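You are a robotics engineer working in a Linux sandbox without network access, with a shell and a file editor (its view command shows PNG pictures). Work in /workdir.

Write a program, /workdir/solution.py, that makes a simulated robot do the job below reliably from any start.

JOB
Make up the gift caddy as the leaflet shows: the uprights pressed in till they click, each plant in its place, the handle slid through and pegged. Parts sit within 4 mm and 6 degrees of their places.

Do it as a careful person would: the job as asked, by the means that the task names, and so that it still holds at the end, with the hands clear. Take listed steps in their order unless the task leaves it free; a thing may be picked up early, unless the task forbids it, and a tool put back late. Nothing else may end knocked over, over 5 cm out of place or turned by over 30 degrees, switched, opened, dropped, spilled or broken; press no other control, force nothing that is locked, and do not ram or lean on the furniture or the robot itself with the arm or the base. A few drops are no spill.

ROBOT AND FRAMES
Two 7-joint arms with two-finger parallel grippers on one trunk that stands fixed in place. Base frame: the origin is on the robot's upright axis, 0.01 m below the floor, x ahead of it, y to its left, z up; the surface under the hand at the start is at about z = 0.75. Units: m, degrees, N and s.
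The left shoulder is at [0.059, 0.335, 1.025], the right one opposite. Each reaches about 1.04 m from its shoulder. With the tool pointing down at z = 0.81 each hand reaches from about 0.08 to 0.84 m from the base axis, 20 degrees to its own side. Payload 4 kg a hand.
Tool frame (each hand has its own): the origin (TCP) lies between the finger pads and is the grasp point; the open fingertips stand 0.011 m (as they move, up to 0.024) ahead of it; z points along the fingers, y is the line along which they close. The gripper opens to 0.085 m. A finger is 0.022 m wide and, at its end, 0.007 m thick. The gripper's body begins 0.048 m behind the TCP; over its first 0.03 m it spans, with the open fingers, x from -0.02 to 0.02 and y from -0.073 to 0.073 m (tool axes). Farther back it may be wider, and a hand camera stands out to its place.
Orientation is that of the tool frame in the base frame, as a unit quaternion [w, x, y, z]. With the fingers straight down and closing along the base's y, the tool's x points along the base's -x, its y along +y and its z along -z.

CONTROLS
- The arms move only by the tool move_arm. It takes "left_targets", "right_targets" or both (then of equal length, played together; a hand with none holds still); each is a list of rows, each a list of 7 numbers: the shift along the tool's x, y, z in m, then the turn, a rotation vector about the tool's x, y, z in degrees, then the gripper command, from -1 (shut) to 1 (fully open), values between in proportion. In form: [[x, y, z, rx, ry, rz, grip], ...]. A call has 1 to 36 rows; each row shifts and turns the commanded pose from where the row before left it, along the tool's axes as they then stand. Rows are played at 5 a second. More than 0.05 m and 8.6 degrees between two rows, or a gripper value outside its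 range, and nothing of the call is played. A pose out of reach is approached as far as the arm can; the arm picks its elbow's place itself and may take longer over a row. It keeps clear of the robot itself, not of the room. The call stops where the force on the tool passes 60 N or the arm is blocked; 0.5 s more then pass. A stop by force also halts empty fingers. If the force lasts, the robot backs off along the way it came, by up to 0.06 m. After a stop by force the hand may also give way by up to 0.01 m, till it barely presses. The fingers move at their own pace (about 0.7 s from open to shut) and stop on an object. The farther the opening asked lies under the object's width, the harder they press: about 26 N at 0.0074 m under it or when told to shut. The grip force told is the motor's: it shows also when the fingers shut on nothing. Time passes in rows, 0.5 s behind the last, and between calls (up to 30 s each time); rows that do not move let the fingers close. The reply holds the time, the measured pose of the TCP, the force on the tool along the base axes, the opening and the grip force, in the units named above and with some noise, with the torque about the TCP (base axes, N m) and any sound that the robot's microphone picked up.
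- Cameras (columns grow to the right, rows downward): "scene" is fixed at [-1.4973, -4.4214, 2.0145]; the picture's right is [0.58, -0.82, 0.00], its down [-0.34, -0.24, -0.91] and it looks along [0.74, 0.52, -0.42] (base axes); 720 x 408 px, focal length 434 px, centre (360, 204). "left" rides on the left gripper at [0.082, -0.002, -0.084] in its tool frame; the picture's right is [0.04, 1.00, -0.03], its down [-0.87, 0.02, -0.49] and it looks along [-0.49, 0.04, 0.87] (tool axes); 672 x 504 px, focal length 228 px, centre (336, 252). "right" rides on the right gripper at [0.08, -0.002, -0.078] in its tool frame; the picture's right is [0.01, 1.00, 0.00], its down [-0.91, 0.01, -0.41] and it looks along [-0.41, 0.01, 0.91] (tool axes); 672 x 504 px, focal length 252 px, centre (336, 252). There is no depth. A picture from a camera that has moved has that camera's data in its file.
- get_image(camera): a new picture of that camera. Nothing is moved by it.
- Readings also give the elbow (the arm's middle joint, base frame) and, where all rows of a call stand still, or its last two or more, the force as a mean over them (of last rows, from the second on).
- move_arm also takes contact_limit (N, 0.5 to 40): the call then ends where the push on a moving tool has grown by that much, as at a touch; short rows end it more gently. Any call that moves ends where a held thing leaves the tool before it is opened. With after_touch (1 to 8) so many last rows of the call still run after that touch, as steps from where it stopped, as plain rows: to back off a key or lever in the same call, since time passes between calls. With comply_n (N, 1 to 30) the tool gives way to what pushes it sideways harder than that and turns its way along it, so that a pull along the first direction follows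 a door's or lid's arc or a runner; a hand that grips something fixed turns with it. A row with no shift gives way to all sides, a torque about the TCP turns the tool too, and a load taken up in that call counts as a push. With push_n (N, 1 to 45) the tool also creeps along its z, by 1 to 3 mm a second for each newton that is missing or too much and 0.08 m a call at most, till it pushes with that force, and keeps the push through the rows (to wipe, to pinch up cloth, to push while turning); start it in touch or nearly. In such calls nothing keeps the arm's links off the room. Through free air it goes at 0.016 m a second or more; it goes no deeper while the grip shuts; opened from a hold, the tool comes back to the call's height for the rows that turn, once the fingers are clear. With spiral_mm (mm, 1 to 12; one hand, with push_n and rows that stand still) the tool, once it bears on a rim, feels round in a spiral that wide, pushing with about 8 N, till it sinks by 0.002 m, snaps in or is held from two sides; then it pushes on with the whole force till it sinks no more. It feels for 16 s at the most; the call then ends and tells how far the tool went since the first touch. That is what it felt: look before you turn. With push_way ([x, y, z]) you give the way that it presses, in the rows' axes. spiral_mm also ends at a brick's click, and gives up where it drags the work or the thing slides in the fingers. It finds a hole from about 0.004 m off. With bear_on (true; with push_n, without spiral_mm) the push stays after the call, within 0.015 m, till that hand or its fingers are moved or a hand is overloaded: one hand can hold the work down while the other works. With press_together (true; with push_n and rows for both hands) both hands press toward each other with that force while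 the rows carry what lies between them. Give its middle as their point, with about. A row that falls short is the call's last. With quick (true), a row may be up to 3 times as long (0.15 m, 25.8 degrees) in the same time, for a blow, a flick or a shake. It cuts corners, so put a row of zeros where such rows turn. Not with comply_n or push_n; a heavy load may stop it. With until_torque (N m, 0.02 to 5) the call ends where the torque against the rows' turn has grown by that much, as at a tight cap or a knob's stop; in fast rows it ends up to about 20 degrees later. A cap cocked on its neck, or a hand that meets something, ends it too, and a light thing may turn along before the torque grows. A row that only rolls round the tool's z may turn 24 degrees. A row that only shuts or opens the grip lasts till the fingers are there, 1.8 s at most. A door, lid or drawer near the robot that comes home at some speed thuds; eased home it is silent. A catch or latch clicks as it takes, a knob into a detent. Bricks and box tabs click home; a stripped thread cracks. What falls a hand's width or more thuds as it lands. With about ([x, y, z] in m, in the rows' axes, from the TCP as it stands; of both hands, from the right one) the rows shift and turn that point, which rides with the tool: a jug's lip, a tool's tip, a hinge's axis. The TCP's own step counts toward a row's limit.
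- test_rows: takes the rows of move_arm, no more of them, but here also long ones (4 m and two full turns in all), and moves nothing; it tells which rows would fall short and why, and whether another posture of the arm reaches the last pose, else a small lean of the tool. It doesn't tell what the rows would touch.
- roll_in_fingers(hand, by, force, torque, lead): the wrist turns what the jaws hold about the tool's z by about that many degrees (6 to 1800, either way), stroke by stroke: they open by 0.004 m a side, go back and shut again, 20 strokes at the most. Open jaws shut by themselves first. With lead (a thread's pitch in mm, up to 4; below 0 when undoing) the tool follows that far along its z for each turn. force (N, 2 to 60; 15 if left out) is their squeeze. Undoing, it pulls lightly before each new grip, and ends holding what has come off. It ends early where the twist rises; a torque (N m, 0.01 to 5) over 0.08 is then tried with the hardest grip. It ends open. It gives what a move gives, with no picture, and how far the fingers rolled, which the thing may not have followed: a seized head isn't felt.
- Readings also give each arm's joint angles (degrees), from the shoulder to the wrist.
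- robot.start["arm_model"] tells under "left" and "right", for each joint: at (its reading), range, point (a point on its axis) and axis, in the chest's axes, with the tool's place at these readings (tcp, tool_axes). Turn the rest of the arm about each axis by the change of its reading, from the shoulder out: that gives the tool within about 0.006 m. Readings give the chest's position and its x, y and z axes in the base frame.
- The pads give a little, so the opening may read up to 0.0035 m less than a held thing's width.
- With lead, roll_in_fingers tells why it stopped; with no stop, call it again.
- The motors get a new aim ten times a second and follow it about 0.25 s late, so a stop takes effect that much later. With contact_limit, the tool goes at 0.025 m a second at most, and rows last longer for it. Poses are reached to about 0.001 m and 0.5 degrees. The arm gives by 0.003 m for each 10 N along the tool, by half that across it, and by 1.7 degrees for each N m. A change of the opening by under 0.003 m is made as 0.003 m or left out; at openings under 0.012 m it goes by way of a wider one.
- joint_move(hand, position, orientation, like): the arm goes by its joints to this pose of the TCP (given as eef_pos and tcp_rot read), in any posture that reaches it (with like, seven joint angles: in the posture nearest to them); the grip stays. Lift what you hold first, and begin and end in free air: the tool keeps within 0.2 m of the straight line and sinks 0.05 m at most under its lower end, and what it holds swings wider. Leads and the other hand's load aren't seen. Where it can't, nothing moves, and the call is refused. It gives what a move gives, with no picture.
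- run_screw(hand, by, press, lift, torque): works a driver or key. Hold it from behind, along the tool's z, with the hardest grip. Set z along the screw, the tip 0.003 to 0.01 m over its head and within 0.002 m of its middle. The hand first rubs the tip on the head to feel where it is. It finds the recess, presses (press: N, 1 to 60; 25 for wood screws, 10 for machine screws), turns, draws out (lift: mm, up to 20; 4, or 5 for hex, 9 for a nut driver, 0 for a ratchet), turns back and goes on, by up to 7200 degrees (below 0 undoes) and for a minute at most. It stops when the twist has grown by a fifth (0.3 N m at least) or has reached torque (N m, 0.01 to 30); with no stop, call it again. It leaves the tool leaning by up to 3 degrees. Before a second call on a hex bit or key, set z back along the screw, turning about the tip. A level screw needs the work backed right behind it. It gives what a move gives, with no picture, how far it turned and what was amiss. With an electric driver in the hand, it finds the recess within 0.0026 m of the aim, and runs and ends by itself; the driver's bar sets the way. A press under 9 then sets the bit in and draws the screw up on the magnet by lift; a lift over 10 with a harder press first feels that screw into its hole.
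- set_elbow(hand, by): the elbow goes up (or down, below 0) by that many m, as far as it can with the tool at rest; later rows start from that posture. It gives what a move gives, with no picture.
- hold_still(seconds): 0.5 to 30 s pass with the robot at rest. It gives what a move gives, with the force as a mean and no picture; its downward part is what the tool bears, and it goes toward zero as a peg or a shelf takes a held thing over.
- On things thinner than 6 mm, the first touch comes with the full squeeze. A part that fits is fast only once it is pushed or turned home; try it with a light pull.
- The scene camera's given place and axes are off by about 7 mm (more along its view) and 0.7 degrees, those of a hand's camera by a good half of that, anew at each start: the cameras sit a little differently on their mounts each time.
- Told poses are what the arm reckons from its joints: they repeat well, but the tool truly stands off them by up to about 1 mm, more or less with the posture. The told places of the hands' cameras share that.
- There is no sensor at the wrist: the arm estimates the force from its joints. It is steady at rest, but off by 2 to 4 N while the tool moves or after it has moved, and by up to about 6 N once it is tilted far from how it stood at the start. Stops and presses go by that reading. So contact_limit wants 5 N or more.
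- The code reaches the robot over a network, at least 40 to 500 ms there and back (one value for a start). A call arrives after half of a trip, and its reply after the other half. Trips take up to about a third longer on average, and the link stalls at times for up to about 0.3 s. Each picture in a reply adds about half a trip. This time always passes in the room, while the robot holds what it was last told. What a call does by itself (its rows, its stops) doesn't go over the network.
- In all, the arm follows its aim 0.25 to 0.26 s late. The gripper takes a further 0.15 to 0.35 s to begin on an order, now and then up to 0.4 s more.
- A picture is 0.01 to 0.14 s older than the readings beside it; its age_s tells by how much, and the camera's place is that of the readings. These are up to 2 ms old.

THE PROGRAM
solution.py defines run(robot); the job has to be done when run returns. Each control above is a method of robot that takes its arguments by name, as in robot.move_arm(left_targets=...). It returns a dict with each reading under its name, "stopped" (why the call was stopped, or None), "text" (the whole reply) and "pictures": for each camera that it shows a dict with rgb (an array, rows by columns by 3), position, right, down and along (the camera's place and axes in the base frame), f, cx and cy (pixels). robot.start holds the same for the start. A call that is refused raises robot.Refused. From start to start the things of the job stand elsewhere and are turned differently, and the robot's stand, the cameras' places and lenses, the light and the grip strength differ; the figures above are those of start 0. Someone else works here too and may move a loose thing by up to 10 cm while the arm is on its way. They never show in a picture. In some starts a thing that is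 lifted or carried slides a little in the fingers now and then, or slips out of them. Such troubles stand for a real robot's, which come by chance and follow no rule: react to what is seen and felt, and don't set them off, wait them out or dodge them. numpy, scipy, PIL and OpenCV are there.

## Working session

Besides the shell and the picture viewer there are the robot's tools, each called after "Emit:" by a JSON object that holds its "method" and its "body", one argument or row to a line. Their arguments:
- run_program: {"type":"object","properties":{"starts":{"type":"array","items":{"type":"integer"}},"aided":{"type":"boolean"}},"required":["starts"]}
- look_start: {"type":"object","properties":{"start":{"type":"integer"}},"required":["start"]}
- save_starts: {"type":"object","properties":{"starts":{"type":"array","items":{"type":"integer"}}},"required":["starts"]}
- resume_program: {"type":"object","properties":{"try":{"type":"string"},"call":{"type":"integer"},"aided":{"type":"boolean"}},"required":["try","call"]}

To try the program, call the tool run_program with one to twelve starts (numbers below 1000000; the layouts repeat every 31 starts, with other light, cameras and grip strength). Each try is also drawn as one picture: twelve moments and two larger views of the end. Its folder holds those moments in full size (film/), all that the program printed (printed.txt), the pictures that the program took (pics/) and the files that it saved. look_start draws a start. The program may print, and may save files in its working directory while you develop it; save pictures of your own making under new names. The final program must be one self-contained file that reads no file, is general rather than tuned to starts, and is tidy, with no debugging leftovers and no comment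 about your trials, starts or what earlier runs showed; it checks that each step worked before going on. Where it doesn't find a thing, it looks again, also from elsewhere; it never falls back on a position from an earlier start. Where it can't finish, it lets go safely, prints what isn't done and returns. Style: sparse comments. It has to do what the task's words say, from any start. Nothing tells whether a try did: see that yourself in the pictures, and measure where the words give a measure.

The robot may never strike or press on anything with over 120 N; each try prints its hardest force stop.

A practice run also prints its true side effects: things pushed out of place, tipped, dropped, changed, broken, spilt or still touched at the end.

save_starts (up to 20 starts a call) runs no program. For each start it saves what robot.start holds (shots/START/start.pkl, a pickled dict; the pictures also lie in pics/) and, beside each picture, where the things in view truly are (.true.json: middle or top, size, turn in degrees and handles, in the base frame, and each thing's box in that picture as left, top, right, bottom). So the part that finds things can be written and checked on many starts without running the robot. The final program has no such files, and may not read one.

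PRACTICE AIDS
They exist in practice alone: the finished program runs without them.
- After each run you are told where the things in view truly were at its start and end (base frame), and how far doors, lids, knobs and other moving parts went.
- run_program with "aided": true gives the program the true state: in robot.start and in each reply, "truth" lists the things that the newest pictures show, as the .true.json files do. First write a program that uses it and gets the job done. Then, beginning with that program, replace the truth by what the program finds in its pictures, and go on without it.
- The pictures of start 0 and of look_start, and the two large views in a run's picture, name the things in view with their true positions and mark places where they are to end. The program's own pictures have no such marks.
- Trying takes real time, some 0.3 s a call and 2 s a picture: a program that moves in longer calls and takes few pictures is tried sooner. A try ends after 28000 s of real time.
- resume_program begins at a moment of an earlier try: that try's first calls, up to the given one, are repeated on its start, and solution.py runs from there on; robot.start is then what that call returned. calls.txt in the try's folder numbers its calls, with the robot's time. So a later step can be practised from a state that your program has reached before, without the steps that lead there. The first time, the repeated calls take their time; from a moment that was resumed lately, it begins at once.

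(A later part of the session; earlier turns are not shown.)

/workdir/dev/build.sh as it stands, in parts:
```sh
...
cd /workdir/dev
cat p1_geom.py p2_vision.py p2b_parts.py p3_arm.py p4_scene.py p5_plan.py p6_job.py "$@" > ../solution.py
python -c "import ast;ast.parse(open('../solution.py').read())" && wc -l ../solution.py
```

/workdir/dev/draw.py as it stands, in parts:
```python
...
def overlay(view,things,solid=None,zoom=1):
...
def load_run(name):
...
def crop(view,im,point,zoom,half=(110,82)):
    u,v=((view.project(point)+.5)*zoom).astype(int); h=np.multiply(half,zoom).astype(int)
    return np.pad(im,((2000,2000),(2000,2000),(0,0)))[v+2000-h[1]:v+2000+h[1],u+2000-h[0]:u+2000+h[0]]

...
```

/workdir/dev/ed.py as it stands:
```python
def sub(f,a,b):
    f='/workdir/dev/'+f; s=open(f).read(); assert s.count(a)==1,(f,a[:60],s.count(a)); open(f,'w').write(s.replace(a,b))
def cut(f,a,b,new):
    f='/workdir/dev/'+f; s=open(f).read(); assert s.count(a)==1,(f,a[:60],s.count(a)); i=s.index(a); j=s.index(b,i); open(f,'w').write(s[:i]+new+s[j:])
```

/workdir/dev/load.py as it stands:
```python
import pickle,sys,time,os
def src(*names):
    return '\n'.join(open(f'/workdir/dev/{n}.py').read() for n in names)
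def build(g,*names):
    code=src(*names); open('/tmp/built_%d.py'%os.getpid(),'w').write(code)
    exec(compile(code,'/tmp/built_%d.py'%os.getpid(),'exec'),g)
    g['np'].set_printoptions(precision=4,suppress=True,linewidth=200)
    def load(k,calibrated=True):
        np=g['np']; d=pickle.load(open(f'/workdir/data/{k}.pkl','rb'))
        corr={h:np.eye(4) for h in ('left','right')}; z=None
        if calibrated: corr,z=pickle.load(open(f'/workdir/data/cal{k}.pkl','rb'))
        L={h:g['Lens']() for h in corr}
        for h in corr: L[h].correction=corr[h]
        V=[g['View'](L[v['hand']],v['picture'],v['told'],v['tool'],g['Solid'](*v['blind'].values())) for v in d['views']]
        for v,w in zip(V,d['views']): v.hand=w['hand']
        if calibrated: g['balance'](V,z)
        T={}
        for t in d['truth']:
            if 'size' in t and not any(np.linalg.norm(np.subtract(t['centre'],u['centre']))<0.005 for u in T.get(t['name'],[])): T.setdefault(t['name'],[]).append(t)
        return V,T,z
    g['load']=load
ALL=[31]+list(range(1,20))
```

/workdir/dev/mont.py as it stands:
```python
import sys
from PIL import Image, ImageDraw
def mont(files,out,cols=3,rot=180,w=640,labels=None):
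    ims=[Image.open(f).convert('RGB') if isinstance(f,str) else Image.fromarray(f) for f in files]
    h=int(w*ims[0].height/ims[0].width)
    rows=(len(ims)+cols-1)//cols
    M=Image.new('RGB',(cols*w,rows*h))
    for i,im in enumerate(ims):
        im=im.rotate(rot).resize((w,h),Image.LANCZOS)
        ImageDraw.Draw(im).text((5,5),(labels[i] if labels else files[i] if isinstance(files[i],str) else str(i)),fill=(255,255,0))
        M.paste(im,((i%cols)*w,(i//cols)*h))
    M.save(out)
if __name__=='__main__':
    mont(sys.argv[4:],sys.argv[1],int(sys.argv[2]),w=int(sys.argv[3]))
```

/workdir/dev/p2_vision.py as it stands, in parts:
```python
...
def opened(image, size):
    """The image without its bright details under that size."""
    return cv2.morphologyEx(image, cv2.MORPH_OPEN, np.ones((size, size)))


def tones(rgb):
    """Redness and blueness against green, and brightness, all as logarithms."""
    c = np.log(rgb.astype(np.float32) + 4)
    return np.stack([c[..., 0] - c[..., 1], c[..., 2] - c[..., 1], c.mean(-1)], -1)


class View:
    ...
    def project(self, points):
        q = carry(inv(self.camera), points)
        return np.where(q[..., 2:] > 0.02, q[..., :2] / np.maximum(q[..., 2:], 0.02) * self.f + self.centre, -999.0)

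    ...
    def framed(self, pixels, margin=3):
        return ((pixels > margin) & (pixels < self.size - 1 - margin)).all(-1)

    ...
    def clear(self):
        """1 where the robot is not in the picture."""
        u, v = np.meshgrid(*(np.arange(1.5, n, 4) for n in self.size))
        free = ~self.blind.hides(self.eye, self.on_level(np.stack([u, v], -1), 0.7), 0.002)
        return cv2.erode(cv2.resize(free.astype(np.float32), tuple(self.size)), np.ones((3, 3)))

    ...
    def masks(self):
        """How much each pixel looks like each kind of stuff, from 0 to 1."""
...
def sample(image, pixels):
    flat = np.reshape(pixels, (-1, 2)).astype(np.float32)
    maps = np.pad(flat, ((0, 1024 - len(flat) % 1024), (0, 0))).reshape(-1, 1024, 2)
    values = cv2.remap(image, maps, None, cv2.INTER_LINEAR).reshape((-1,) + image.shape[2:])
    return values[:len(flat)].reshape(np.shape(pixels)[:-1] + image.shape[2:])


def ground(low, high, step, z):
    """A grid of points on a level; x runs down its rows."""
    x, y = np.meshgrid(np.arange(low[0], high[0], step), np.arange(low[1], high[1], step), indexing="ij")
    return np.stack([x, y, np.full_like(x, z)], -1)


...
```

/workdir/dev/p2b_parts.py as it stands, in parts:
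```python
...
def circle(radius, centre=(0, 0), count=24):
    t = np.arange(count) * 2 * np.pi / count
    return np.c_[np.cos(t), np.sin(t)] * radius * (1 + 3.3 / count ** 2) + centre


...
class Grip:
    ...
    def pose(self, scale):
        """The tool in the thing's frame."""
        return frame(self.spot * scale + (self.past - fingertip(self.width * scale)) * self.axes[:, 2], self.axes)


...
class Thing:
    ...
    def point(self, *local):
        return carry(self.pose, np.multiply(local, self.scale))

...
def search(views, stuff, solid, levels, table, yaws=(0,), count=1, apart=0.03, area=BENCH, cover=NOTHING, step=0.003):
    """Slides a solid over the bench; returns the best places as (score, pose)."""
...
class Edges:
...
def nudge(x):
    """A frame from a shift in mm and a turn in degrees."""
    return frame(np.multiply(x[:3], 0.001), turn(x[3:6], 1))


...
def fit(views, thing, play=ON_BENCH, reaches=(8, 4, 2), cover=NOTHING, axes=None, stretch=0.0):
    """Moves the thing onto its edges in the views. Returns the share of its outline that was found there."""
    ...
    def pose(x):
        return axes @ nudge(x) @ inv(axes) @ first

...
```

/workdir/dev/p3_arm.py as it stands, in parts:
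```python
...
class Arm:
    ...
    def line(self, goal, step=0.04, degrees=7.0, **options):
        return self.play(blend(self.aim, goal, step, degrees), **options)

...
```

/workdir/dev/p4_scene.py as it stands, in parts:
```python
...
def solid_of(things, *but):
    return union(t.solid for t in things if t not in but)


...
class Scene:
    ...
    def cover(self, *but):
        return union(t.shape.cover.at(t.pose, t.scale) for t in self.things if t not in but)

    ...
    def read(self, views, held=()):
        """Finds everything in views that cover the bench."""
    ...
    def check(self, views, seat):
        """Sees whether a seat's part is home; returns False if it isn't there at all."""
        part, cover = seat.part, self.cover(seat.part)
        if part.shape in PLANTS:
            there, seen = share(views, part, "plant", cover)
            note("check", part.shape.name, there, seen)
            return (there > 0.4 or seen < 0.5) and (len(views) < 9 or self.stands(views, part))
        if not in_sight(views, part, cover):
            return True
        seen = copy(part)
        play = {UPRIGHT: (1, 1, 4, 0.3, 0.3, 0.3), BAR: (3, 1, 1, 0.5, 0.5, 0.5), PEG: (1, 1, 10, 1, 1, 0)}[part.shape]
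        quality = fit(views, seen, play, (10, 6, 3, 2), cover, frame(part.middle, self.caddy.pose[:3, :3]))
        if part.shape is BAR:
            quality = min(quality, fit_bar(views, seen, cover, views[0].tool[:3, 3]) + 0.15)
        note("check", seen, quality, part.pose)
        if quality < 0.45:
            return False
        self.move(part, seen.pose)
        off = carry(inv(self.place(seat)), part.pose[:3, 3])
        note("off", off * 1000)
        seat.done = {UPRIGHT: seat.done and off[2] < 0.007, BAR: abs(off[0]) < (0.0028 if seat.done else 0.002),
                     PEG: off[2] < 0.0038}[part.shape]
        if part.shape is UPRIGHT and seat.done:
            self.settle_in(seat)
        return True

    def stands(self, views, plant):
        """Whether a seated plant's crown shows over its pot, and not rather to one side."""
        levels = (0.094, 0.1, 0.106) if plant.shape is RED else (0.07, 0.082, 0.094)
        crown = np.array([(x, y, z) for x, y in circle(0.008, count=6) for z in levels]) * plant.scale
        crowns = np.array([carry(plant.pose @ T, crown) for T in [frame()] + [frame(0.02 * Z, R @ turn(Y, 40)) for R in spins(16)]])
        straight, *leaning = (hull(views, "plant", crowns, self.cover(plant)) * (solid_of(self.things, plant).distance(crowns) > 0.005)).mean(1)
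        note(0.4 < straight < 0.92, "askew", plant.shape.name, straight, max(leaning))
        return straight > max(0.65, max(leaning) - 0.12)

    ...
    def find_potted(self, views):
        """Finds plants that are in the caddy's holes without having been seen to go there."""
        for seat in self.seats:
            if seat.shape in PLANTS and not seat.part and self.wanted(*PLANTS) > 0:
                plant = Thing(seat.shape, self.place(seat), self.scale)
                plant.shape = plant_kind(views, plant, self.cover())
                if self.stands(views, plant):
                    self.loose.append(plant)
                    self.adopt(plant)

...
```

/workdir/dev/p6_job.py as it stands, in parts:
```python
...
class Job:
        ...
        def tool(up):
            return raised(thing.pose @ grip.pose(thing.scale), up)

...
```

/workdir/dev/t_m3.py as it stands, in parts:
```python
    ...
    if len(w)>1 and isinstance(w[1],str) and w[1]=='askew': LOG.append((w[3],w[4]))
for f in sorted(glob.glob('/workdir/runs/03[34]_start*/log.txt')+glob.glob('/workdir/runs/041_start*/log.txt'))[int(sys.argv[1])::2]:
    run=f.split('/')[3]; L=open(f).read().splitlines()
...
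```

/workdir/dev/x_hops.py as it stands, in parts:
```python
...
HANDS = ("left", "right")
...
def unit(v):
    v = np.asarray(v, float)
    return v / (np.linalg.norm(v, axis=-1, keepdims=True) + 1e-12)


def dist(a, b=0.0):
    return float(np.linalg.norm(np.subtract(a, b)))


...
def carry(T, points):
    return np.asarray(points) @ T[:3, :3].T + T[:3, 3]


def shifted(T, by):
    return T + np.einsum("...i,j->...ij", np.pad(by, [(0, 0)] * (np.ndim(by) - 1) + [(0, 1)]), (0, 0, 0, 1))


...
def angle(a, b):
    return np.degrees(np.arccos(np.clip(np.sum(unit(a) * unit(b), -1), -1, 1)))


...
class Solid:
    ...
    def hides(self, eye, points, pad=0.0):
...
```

```bash
cd /workdir/dev; python - <<'E'
from ed import *
sub('p4_scene.py','def stands(self, views, plant):','def stands(self, views, plant, least):')
sub('p4_scene.py','straight > max(0.65, max','straight > max(least, max')
sub('p4_scene.py','self.stands(views, part))','self.stands(views, part, 0.65))')
sub('p4_scene.py','self.stands(views, plant):','self.stands(views, plant, 0.89):')
E
awk '$1>=397 && $1<=459' ../runs/041_start78/log.txt | grep -v "refit caddy\|check upright\| off \|check .*heather\|check red" | cut -c1-175; cat > t_m6.py <<'E'
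from load import *
build(globals(),'p1_geom','p2_vision','p2b_parts','p3_arm','p4_scene','draw')
R=load_run(sys.argv[1]); n=int(sys.argv[2]); K=[k for k in R if k<=n][-13:]; V=[R[k] for k in K]; S=V[-1].scene; P=np.array(list(map(float,sys.argv[3:6])))
V=sorted([v for v in V if v.framed(v.project(P))],key=lambda v:dist(v.eye,P))[:8]; ims=[]
for v in V:
    z=3
    ims.append(crop(v,cv2.resize(v.rgb,None,fx=z,fy=z),P,z,(50,36)))
    M=(np.stack([v.masks[sys.argv[6]],v.masks['green'],v.masks['bench']],-1)+v.masks['pale'][...,None]*0.5)*(0.4+0.6*v.clear[...,None])
    ims.append(crop(v,cv2.resize((M.clip(0,1)*255).astype(np.uint8),None,fx=z,fy=z),P,z,(50,36)))
ims+=[ims[0]*0]*16
cv2.imwrite('/tmp/m.png',np.vstack([np.hstack(ims[k:k+4]) for k in range(0,16,4)])[...,::-1])
E
python t_m6.py 041_start78 459 0.683 -0.773 0.744 red
```

```text
397 770 watch right [-110.8 8.7 84.7]
397 770 check handle q0.95 d [1.2 -0.1 -0.7] [0.2 -0.1 -0.1] err [1.2 0.7 -1.2] tilt 0
397 770 PLAN left peg [404.1 -433.5] w16 lean 35 short 0 worth 5.2 seat [-133.0 0.0 148.8]
403 796 refit peg q1.00 d [-0.2 -0.3 0.0] [0.0 -0.0 -0.0] err [-1.1 0.2 0.8] tilt 0
406 799 refit peg q1.00 d [0.3 -0.1 0.1] [0.0 0.0 -0.0] err [-0.8 0.1 0.9] tilt 0
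408 802 feel False -0.09756 [-1.1 -2.1 3.1]
409 804 grip 15.5 16.7 36.3
411 808  * move_arm stopped in row 4 (left hand): the held thing left the tool; the commanded pose is now the  thud [(0.0, 22.5)]
412 809 TROUBLE the peg slipped out of the fingers
459 918 check handle q0.93 d [-1.8 0.5 1.6] [-0.0 0.0 -0.0] err [-0.5 1.3 0.4] tilt 0
459 918 found red [7.4 1.7]
459 918 found red [8.2 8.2 8.1 8.1 6.5 6.4 6.0 5.9]
459 918 stray peg q1.00 d [0.0 0.0 0.0] [0.0 0.0 0.0] err [0.2 1.2 2.1] tilt 92
459 918 PLAN right peg [746.8 -284.5] w16 lean 45 short 0 worth 4.9 seat [-133.0 0.0 148.8]
```

View /tmp/m.png

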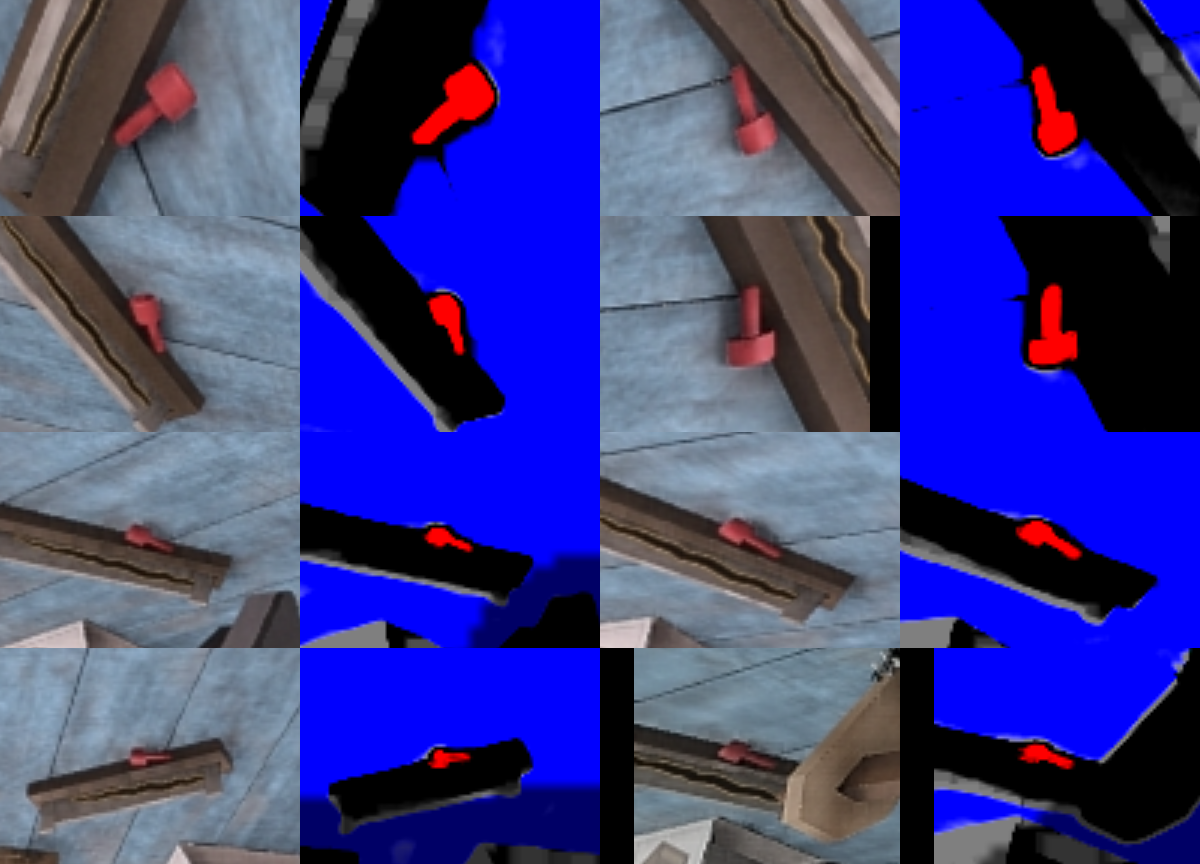

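```bash
cd /workdir; for k in 41 65 68; do echo == $k; awk '/PLAN/{p=($0~/cyclamen/)} p' runs/041_start$k/log.txt | grep "PLAN\|grip\|TROUBLE\| \* \|stray\|in hand\|down\|bare" | sed 's/; the commanded.* None/ /; s/; the commanded.*thud/ thud/' | cut -c1-150; done
```

```text
== 41
154 268 PLAN right red cyclamen [648.8 56.8] w53 lean 24 short 0 worth 5.0 seat [0.0 44.0 6.0]
172 301 grip 53.2 56.33 24.6
184 319 down 0.9615
262 431 PLAN left red cyclamen [881.8 236.7] w53 lean 36 short 0 worth 5.8 seat [0.0 -44.0 6.0]
278 454 grip 52.4 56.33 29
280 459  * joint_move stopped (left hand): the held thing left the tool  [(46.1, 0.1)]
281 460 TROUBLE the red cyclamen slipped out of the fingers
329 552 stray red cyclamen q1.00 d [0.0 0.0 0.0] [0.0 0.0 0.0] err [-0.4 -0.9 0.6] tilt 83
373 650 PLAN left red cyclamen [857.3 237.4] w53 lean -65 short 0 worth 3.8 None
391 684 grip 49.1 56.33 18.1
395 691  * joint_move stopped (left hand): the held thing left the tool thud [(45.6, 0.1)]
396 692 TROUBLE the red cyclamen slipped out of the fingers
439 773 stray red cyclamen q1.00 d [0.0 0.0 0.0] [0.0 0.0 0.0] err [-0.9 0.0 0.8] tilt 83
439 773 PLAN right red cyclamen [483.8 231.2] w53 lean -12 short 16 worth 4.3 seat [0.0 -44.0 6.0]
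457 832 grip 55.2 56.33 15.4
460 839  * joint_move stopped (right hand): the held thing left the tool thud [(46.8, 0.1)]
461 840 TROUBLE the red cyclamen slipped out of the fingers
506 928 stray red cyclamen q1.00 d [0.0 0.0 0.0] [0.0 0.0 0.0] err [0.1 -0.2 1.1] tilt 83
506 928 PLAN left red cyclamen [509.3 34.7] w53 lean 36 short 0 worth 5.6 None
522 978 grip 48.4 56.33 24.6
532 1001 in hand red cyclamen q0.84 d [0.1 1.2 0.0] [1.9 -1.1 -0.6] err [-0.0 0.1 0.6] tilt 2
538 1010 down -0.2035
584 1098 PLAN right red cyclamen [499.4 91.0] w53 lean 0 short 0 worth 6.5 seat [0.0 -44.0 6.0]
601 1149 grip 55.2 56.33 17.8
603 1152  * move_arm stopped in row 1 (right hand): the held thing left the tool  [(51.2, 0.3)]
603 1152 TROUBLE the red cyclamen slipped out of the fingers
646 1234 PLAN right red cyclamen [503.0 112.6] w53 lean 0 short 0 worth 6.5 seat [0.0 -44.0 6.0]
664 1282 grip 49.1 56.33 17.9
675 1299 down 0.6337
== 65
157 314 PLAN right red cyclamen [539.4 67.4] w53 lean 36 short 0 worth 4.4 seat [0.0 44.0 6.0]
177 354 grip 50.7 55.71 16
193 384 in hand red cyclamen q0.76 d [5.3 -9.9 -3.3] [-3.2 -1.8 -0.6] err [2.4 -6.2 -3.4] tilt 0
201 396 down 30.63
205 400 in hand red cyclamen q0.83 d [-2.1 3.2 0.7] [1.1 0.6 0.2] err [1.0 -4.8 -3.9] tilt 6
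212 412 down 30.95
216 416 in hand red cyclamen q0.76 d [0.5 -1.6 -0.8] [-0.9 0.0 -0.4] err [1.4 -5.8 -4.8] tilt 7
223 427 down 29.91
227 432 in hand red cyclamen q0.80 d [2.0 -7.1 -8.0] [-6.5 -3.6 -1.2] err [0.1 -6.1 -13.7] tilt 9
227 432 TROUBLE the red cyclamen doesn't go in
227 432 PLAN right red cyclamen [782.6 -171.2] w53 lean 36 short 0 worth 4.1 seat [0.0 44.0 6.0]
237 465 in hand red cyclamen q0.61 d [-9.0 10.5 11.0] [9.5 7.9 1.3] err [-1.2 -3.8 -4.3] tilt 16
237 465 TROUBLE the red cyclamen has turned in the fingers
260 512 PLAN right red cyclamen [503.5 -516.1] w53 lean 36 short 0 worth 4.2 seat [0.0 44.0 6.0]
270 546 in hand red cyclamen q0.94 d [5.0 -3.0 -0.1] [-1.0 -2.4 0.7] err [1.5 -5.8 -4.0] tilt 4
278 558 down 31.11
282 562 in hand red cyclamen q0.91 d [0.7 -1.9 -0.5] [-0.7 -0.3 -0.2] err [1.7 -7.3 -5.0] tilt 6
289 573 down 30.06
293 577 in hand red cyclamen q0.83 d [1.5 -3.8 -1.0] [-4.5 -2.2 -1.1] err [1.3 -6.3 -6.4] tilt 8
300 588 down 28.4
304 592 in hand red cyclamen q0.84 d [-1.1 -6.9 -9.3] [-0.7 2.6 -1.3] err [2.7 -12.0 -16.0] tilt 14
304 592 TROUBLE the red cyclamen doesn't go in
326 643 PLAN right red cyclamen [490.9 -534.1] w53 lean 36 short 0 worth 5.2 None
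336 686 in hand red cyclamen q0.44 d [3.8 -24.9 4.8] [-14.9 -2.7 -0.9] err [-4.2 -21.1 -13.6] tilt 14
336 686 TROUBLE the red cyclamen has turned in the fingers
357 733 PLAN right red cyclamen [483.6 -561.2] w53 lean 36 short 0 worth 5.4 None
406 850 stray red cyclamen q1.00 d [0.0 0.0 0.0] [0.0 0.0 0.0] err [16.3 17.8 -5.0] tilt 83
406 850 PLAN right red cyclamen [585.9 -15.1] w53 lean 80 short 0 worth 2.4 seat [0.0 44.0 6.0]
425 916 grip 52.7 55.71 16.9
428 922 TROUBLE the red cyclamen didn't hold
473 1012 stray red cyclamen q1.00 d [0.0 0.0 0.0] [0.0 0.0 0.0] err [21.7 24.7 -8.6] tilt 83
473 1012 PLAN left red cyclamen [575.7 -22.8] w53 lean 80 short 0 worth 2.3 seat [0.0 44.0 6.0]
489 1070 grip 52 55.71 24.8
502 1094 in hand red cyclamen q0.79 d [-2.3 4.1 -0.4] [1.9 3.1 0.1] err [-1.3 -0.4 -0.8] tilt 4
508 1104 down 0.5709
604 1295 PLAN right red cyclamen [519.2 -224.5] w53 lean 65 short 0 worth 4.7 seat [0.0 -44.0 6.0]
621 1356 grip 56.8 55.71 18.6
631 1378 in hand red cyclamen q0.73 d [5.6 -3.3 9.8] [0.6 1.0 -0.7] err [-1.2 5.0 0.8] tilt 11
637 1390 down 3.397
== 68
120 237 PLAN right red cyclamen [537.3 282.7] w53 lean 24 short 0 worth 6.1 seat [0.0 44.0 6.0]
135 259 grip 52.4 56.19 17.8
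138 265 TROUBLE the red cyclamen didn't hold
155 290 TROUBLE no way for the right hand
181 346 PLAN left red cyclamen [626.9 266.0] w53 lean 24 short 0 worth 5.7 seat [0.0 44.0 6.0]
196 386 grip 54 56.19 19.6
208 405 down -0.604
350 643 PLAN right red cyclamen [547.0 274.4] w53 lean 24 short 16 worth 4.4 seat [0.0 -44.0 6.0]
366 669 grip 52.4 56.19 19.7
380 694 down 16.02
```

```bash
cd /workdir/dev; python slipstat.py 033 034 041
```

```text
handle 32 slips 1 time 1048 {12: (26, 1), 24: (4, 0), 36: (2, 0)}
peg 62 slips 1 time 1744 {0: (23, 0), 12: (9, 0), 24: (4, 0), 35: (10, 1), 45: (13, 0), 58: (3, 0)}
purple heather 77 slips 6 time 1531 {12: (25, 0), 24: (22, 2), 36: (13, 1), 50: (15, 3), 65: (2, 0)}
red cyclamen 86 slips 13 time 1352 {0: (18, 1), 12: (19, 2), 24: (27, 4), 36: (17, 4), 65: (2, 1), 80: (3, 1)}
upright 77 slips 0 time 1015 {0: (27, 0), 12: (29, 0), 24: (19, 0), 25: (1, 0), 41: (1, 0)}
white heather 77 slips 6 time 1428 {0: (2, 0), 12: (27, 3), 24: (22, 3), 36: (17, 0), 50: (5, 0), 65: (3, 0), 110: (1, 0)}
033_start37 r red cy 24 (128, 244, 52.3, 56.14, 24.9) t 6 True []
033_start37 r white  12 (228, 462, 55.2, 56.14, 22.0) t 5 True [(2, 'move_arm', '[(49.7, 0.2)]')]
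033_start38 r purple -50 (300, 677, 48.8, 54.67, 23.2) t 4 True [(1, 'move_arm', '[(44.0, 0.3)]')]
033_start38 r white  -24 (405, 925, 45.5, 54.67, 31.3) t 8 True [(3, 'joint_move', '[(39.2, 0.1)]')]
033_start41 l red cy 36 (266, 444, 52.8, 56.35, 28.9) t 4 True [(2, 'move_arm', '[(46.3, 0.0)]')]
033_start41 r purple 36 (389, 665, 49.6, 56.35, 17.9) t 3 True [(1, 'move_arm', '[(46.1, 0.1)]')]
033_start45 r red cy 12 (132, 263, 51.3, 50.58, 21.5) t 7 True [(3, 'joint_move', '[(44.7, 0.1)]')]
033_start66 l purple 50 (191, 341, 46.4, 52.23, 17.4) t 2 True [(1, 'move_arm', '[(40.3, 0.2)]')]
033_start66 l purple 50 (252, 468, 51.2, 52.23, 16.8) t 5 True [(2, 'move_arm', '[(46.4, 0.1)]')]
033_start66 l white  -24 (416, 779, 52.5, 52.23, 17.1) t 8 True [(3, 'joint_move', '[(45.4, 0.1)]')]
033_start67 r white  -12 (126, 222, 55.1, 56.6, 17.1) t 3 True [(1, 'move_arm', '[(61.1, 0.7)]')]
034_start37 r red cy 24 (128, 252, 52.8, 56.15, 25.6) t 6 True []
034_start41 l red cy 36 (299, 482, 53.6, 56.36, 28.7) t 5 True [(3, 'joint_move', '[(48.0, 0.6)]')]
034_start44 r purple 24 (195, 423, 50.0, 53.87, 26.6) t 6 True [(2, 'joint_move', '[(44.0, 0.0)]')]
034_start44 r white  -12 (294, 669, 45.6, 53.87, 32.9) t 14 True [(5, 'joint_move', '[(36.0, 0.0)]')]
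034_start46 r red cy 24 (159, 298, 49.6, 50.95, 17.5) t 14 True [(4, 'joint_move', '[(45.6, 0.6)]')]
041_start41 l red cy 36 (278, 454, 52.4, 56.33, 29.0) t 6 True [(2, 'joint_move', '[(46.1, 0.1)]')]
041_start41 l red cy -65 (391, 684, 49.1, 56.33, 18.1) t 8 True [(4, 'joint_move', '[(45.6, 0.1)]')]
041_start41 r red cy -12 (457, 832, 55.2, 56.33, 15.4) t 8 True [(3, 'joint_move', '[(46.8, 0.1)]')]
041_start41 r red cy 0 (601, 1149, 55.2, 56.33, 17.8) t 3 True [(2, 'move_arm', '[(51.2, 0.3)]')]
041_start65 r red cy 80 (425, 916, 52.7, 55.71, 16.9) t 6 True []
041_start68 r red cy 24 (135, 259, 52.4, 56.19, 17.8) t 6 True []
041_start69 r red cy 36 (395, 687, 50.7, 54.65, 22.7) t 5 True [(2, 'joint_move', '[(45.2, 0.0)]')]
041_start71 r purple 24 (165, 292, 49.2, 56.13, 20.4) t 6 True [(2, 'joint_move', '[(45.2, 0.2)]')]
041_start71 l handle 12 (486, 872, 16.8, 16.94, 35.7) t 4 True [(2, 'move_arm', '[(0.0, 19.6)]')]
041_start78 r white  -24 (261, 476, 48.2, 55.33, 17.9) t 11 True [(5, 'joint_move', '[(44.3, 0.1)]')]
041_start78 l peg 35 (409, 804, 15.5, 16.7, 36.3) t 5 True [(2, 'move_arm', '[(0.0, 22.5)]')]
```

```bash
cd /workdir/dev; cat show.py; awk '$1>=177 && $1<=205' ../runs/041_start65/log.txt | cut -c1-150; cat > t_m7.py <<'E'
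from load import *
build(globals(),'p1_geom','p2_vision','p2b_parts','p3_arm','p4_scene','draw')
R=load_run(sys.argv[1]); ims=[]; K=sorted(R)
for n in map(int,sys.argv[2:]):
    i=K.index(n); V=[R[K[i-1]],R[n]]; S=V[1].scene; th=V[1].held; tool=V[0].tool; cover=S.cover(th); old=copy(th); best=(0,None)
    for x,down,lean in itertools.product((0,-8,8),(0,8,16),(0,-5,5)):
        t=Thing(th.shape,shifted(tool@nudge((x,0,0,0,lean,0))@inv(tool)@th.pose,-down/1000*Z),th.scale)
        q=fit(V,t,(4,2,4,3,4,0.1),(10,6,3,2),cover,tool); best=max(best,(q-.03*bool(x or down or lean),t),key=lambda p:p[0])
        if q>.85: break
    t=best[1]; tr=min((u for u in V[1].d['truth'] if 'centre' in u),key=lambda u:dist(u['centre'],t.middle)); print(n,best[0],((t.middle-tr['centre'])*1000).round(1),angle(t.pose[:3,2],Z),tr)
    for v in V:
        z=3; v.rgb=np.clip(v.rgb*1.6,0,255).astype(np.uint8); ims.append(crop(v,overlay(v,[t],zoom=z),t.point(0,0,.04),z,(65,65)))
cv2.imwrite('/tmp/m.png',np.hstack(ims)[...,::-1])
E
python t_m7.py 041_start65 193 270
```

```text
from load import *
from mont import mont
build(globals(),'p1_geom','p2_vision','p2b_parts','p3_arm','p4_scene','draw')
R=load_run(sys.argv[1]); ims=[]; N=[]
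for a in sys.argv[2:]:
    n=int(a.rstrip('zpt')); n=min(R,key=lambda k:abs(k-n)); v=R[n]; S=v.scene; N.append(str(n))
    things=S.things if S.caddy and 'p' not in a else []
    zoom=3*a.count('z')
    if zoom: ims.append(crop(v,overlay(v,things,zoom=zoom),v.held.point(BAR_END*(v.held.shape is BAR),0,0) if v.held else carry(v.tool,(0,0,.03)),zoom,(330/zoom,246/zoom)))
    else: ims.append(overlay(v,things))
mont(ims,'/tmp/m.png',min(3,len(ims)) if len(ims)!=4 else 2,w=660 if len(ims)<5 else 520,labels=N,rot=0)
177 354 grip 50.7 55.71 16
193 384 watch left [-63.5 205.5 81.7]
193 384 refit caddy q0.82 d [0.7 0.5 0.1] [-0.0 -0.0 0.1] err [-0.2 0.8 0.2] tilt 0
193 384 in hand red cyclamen q0.76 d [5.3 -9.9 -3.3] [-3.2 -1.8 -0.6] err [2.4 -6.2 -3.4] tilt 0
193 384 miss [-4.3 10.4] 146.5
198 391 poise [0.2 -0.3 -0.2]
199 393 feel True 35.05 [-1.1 -0.6 1.3]
200 394 feel True 34.85 [-0.6 -0.9 1.4]
201 396 feel True 34.55 [-0.4 -0.8 1.8]
201 396 down 30.63
205 400 refit caddy q0.82 d [-0.0 0.1 0.0] [-0.0 -0.0 -0.0] err [-0.2 0.9 0.2] tilt 0
205 400 in hand red cyclamen q0.83 d [-2.1 3.2 0.7] [1.1 0.6 0.2] err [1.0 -4.8 -3.9] tilt 6
205 400 miss [1.6 -2.5] 150.9
193 0.7408333333333333 [ 3.2 -5.9 -2.9] 1.6465737829685263 {'name': 'mini cyclamen', 'centre': [0.781, -0.164, 0.963], 'size': [0.059, 0.058, 0.124], 'yaw': -178.0, 'tilt': 0, 'foot_top_z': [0.901, 1.025]}
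270 0.9782608695652174 [ 1.5 -5.8 -4.1] 2.478612285358208 {'name': 'mini cyclamen', 'centre': [0.781, -0.16, 0.967], 'size': [0.059, 0.058, 0.124], 'yaw': -178.0, 'tilt': 4, 'foot_top_z': [0.903, 1.031]}
```

View /tmp/m.png

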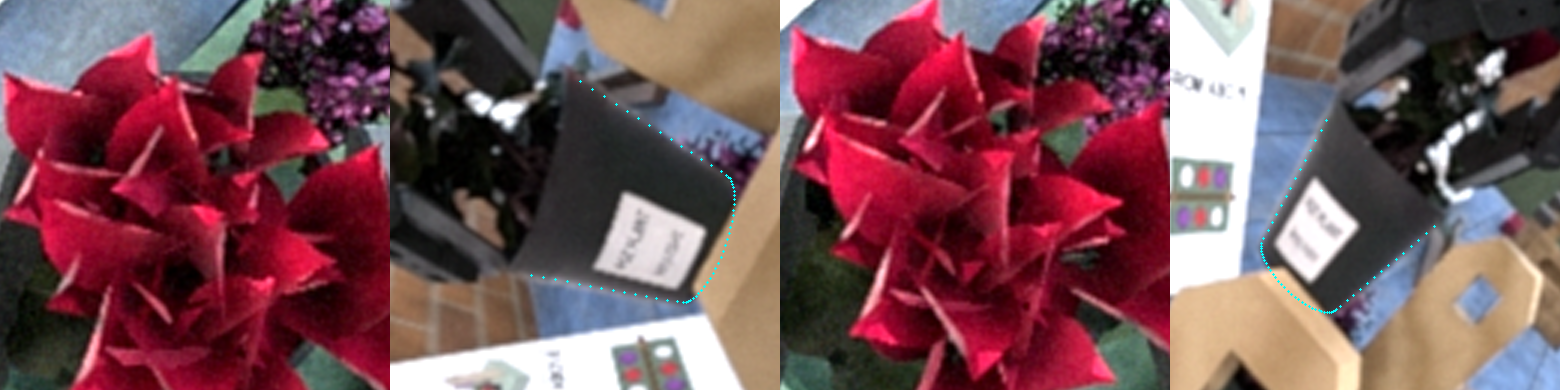

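```bash
cd /workdir/dev; python t_m6.py 041_start65 406 0.545 -0.06 0.77 plant; grep "^406\|^473" ../runs/041_start65/log.txt | grep "found plant"
```

```text
406 850 found plant [6.7 6.4 5.8 4.9]
406 850 found plant [5.6 5.4 5.3 5.2 5.0 5.0 5.0 4.9]
473 1012 found plant [7.3 6.8 5.3 5.3]
473 1012 found plant [5.2 5.1 4.8 4.8 4.8 4.7 4.7 4.7]
```

View /tmp/m.png

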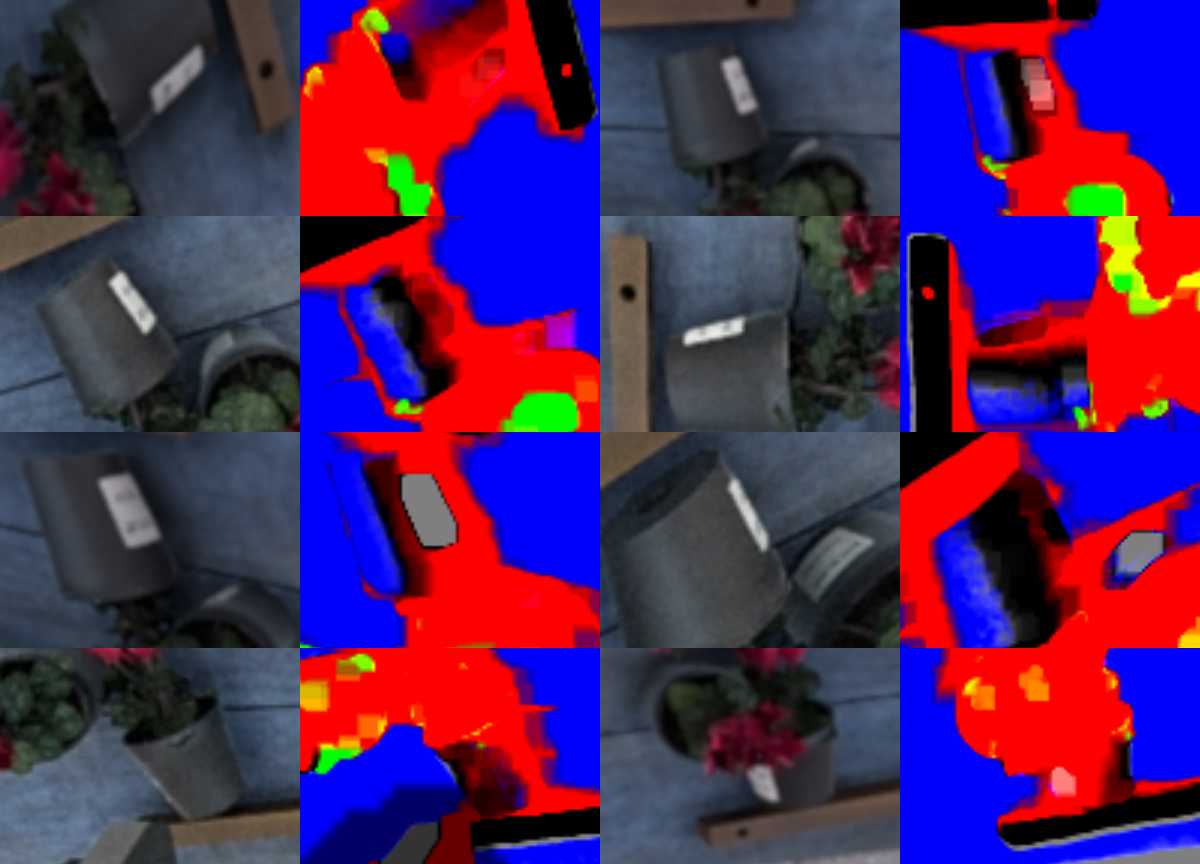

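```bash
cd /workdir/dev; cat > t_px.py <<'E'
from load import *
import glob,re
build(globals(),'p1_geom','p2_vision','p2b_parts','p3_arm','p4_scene','draw')
OUT=[]
for f in sorted(glob.glob('/workdir/runs/03[34]_start*/log.txt')+glob.glob('/workdir/runs/041_start*/log.txt'))[int(sys.argv[1])::2]:
    run=f.split('/')[3]; L=open(f).read().splitlines(); R=load_run(run); K=sorted(R)
    ns=[K[12]]+sorted({int(l.split()[0]) for l in L if re.search(' stray .*(heather|cycl).*tilt 8',l)})[:2]
    for n in ns:
        i=K.index(n); V=[R[k] for k in K[i-12:i+1]]
        if i+1>=len(K): continue
        S=R[K[i+1]].scene; TR={tuple(t['centre']):t for v in V for t in v.d['truth'] if 'centre' in t}
        for hand in HANDS:
            B=[];P=[];PL=[]
            for v in V:
                if v.d['hand']!=hand: continue
                T=tones(v.smooth)-v.lens.cast; F=np.dstack([T,opened(T[...,2],7)])
                G=ground((.40,-.62),(.84,.4),.007,S.table).reshape(-1,3); u=v.project(G); ok=sample(v.clear,u)>.9; G,u=G[ok],u[ok]
                ok=~(solid_of(S.things)+S.clutter+S.leaflet.solid).hides(v.eye,G,0.004); B.append(sample(F,u)[ok])
                for p in S.loose:
                    if p.shape in PLANTS and min(dist(c,p.middle) for c in TR)<0.005:
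                        loc=np.array([(x,y,z) for z in (.008,.016,.024,.032,.04) for x,y in circle(.0202+z*.13,count=16)]); Q=carry(p.pose,loc*p.scale); N=unit(loc*(1,1,0))@p.pose[:3,:3].T
                        u=v.project(Q); ok=(sample(v.clear,u)>.9)&((N*unit(v.eye-Q)).sum(1)>.5)&~solid_of(S.things,p).hides(v.eye,Q,0.002)
                        (P if p.pose[2,2]>.9 else PL).append(sample(F,u)[ok])
                v.__dict__.pop('smooth');v.__dict__.pop('clear')
            OUT.append((run,n,hand,*[np.concatenate(x+[np.zeros((0,4))]) for x in (B,P,PL)]))
    del R
pickle.dump(OUT,open('/tmp/px%s.pkl'%sys.argv[1],'wb'))
E
(python t_px.py 0 > /tmp/a0 2>&1 & python t_px.py 1 > /tmp/a1 2>&1; wait); cat /tmp/a0 /tmp/a1; cat > t_px2.py <<'E'
import pickle,numpy as np,cv2
D=pickle.load(open('/tmp/px0.pkl','rb'))+pickle.load(open('/tmp/px1.pkl','rb'))
H=np.zeros((2,3,100,100)); blues=[]
for run,n,hand,*C in D:
    s=C[0][:,1]-C[0][:,0]; blue=np.median(s); blues.append(blue)
    for k,c in enumerate(C):
        if len(c):
            H[0,k]+=np.histogram2d(-c[:,3],(c[:,1]-c[:,0])/blue,100,[(-.5,2),(-1,2)])[0]/len(c)
            H[1,k]+=np.histogram2d(-c[:,3],(c[:,1]-c[:,0]),100,[(-.5,2),(-.3,.6)])[0]/len(c)
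print(np.percentile(blues,[0,10,50,90,100]))
ims=[]
for h in H:
    h=h/h.sum((1,2),keepdims=True); im=np.clip(np.log10(h+1e-9)+4.7,0,2.2)/2.2
    row=[]
    for k in range(3):
        g=cv2.applyColorMap(cv2.resize((im[k]*255).astype(np.uint8),None,fx=4,fy=4,interpolation=0),cv2.COLORMAP_JET)
        for y in (80,160,240): cv2.line(g,(0,y),(400,y),(255,255,255))
        for x in (133,200,267): cv2.line(g,(x,0),(x,400),(255,255,255))
        row.append(g)
    ims.append(np.hstack(row))
cv2.imwrite('/tmp/m.png',np.vstack(ims))
E
python t_px2.py
```

```text
[0.01753001 0.22354655 0.27805811 0.34172124 0.40800709]
```

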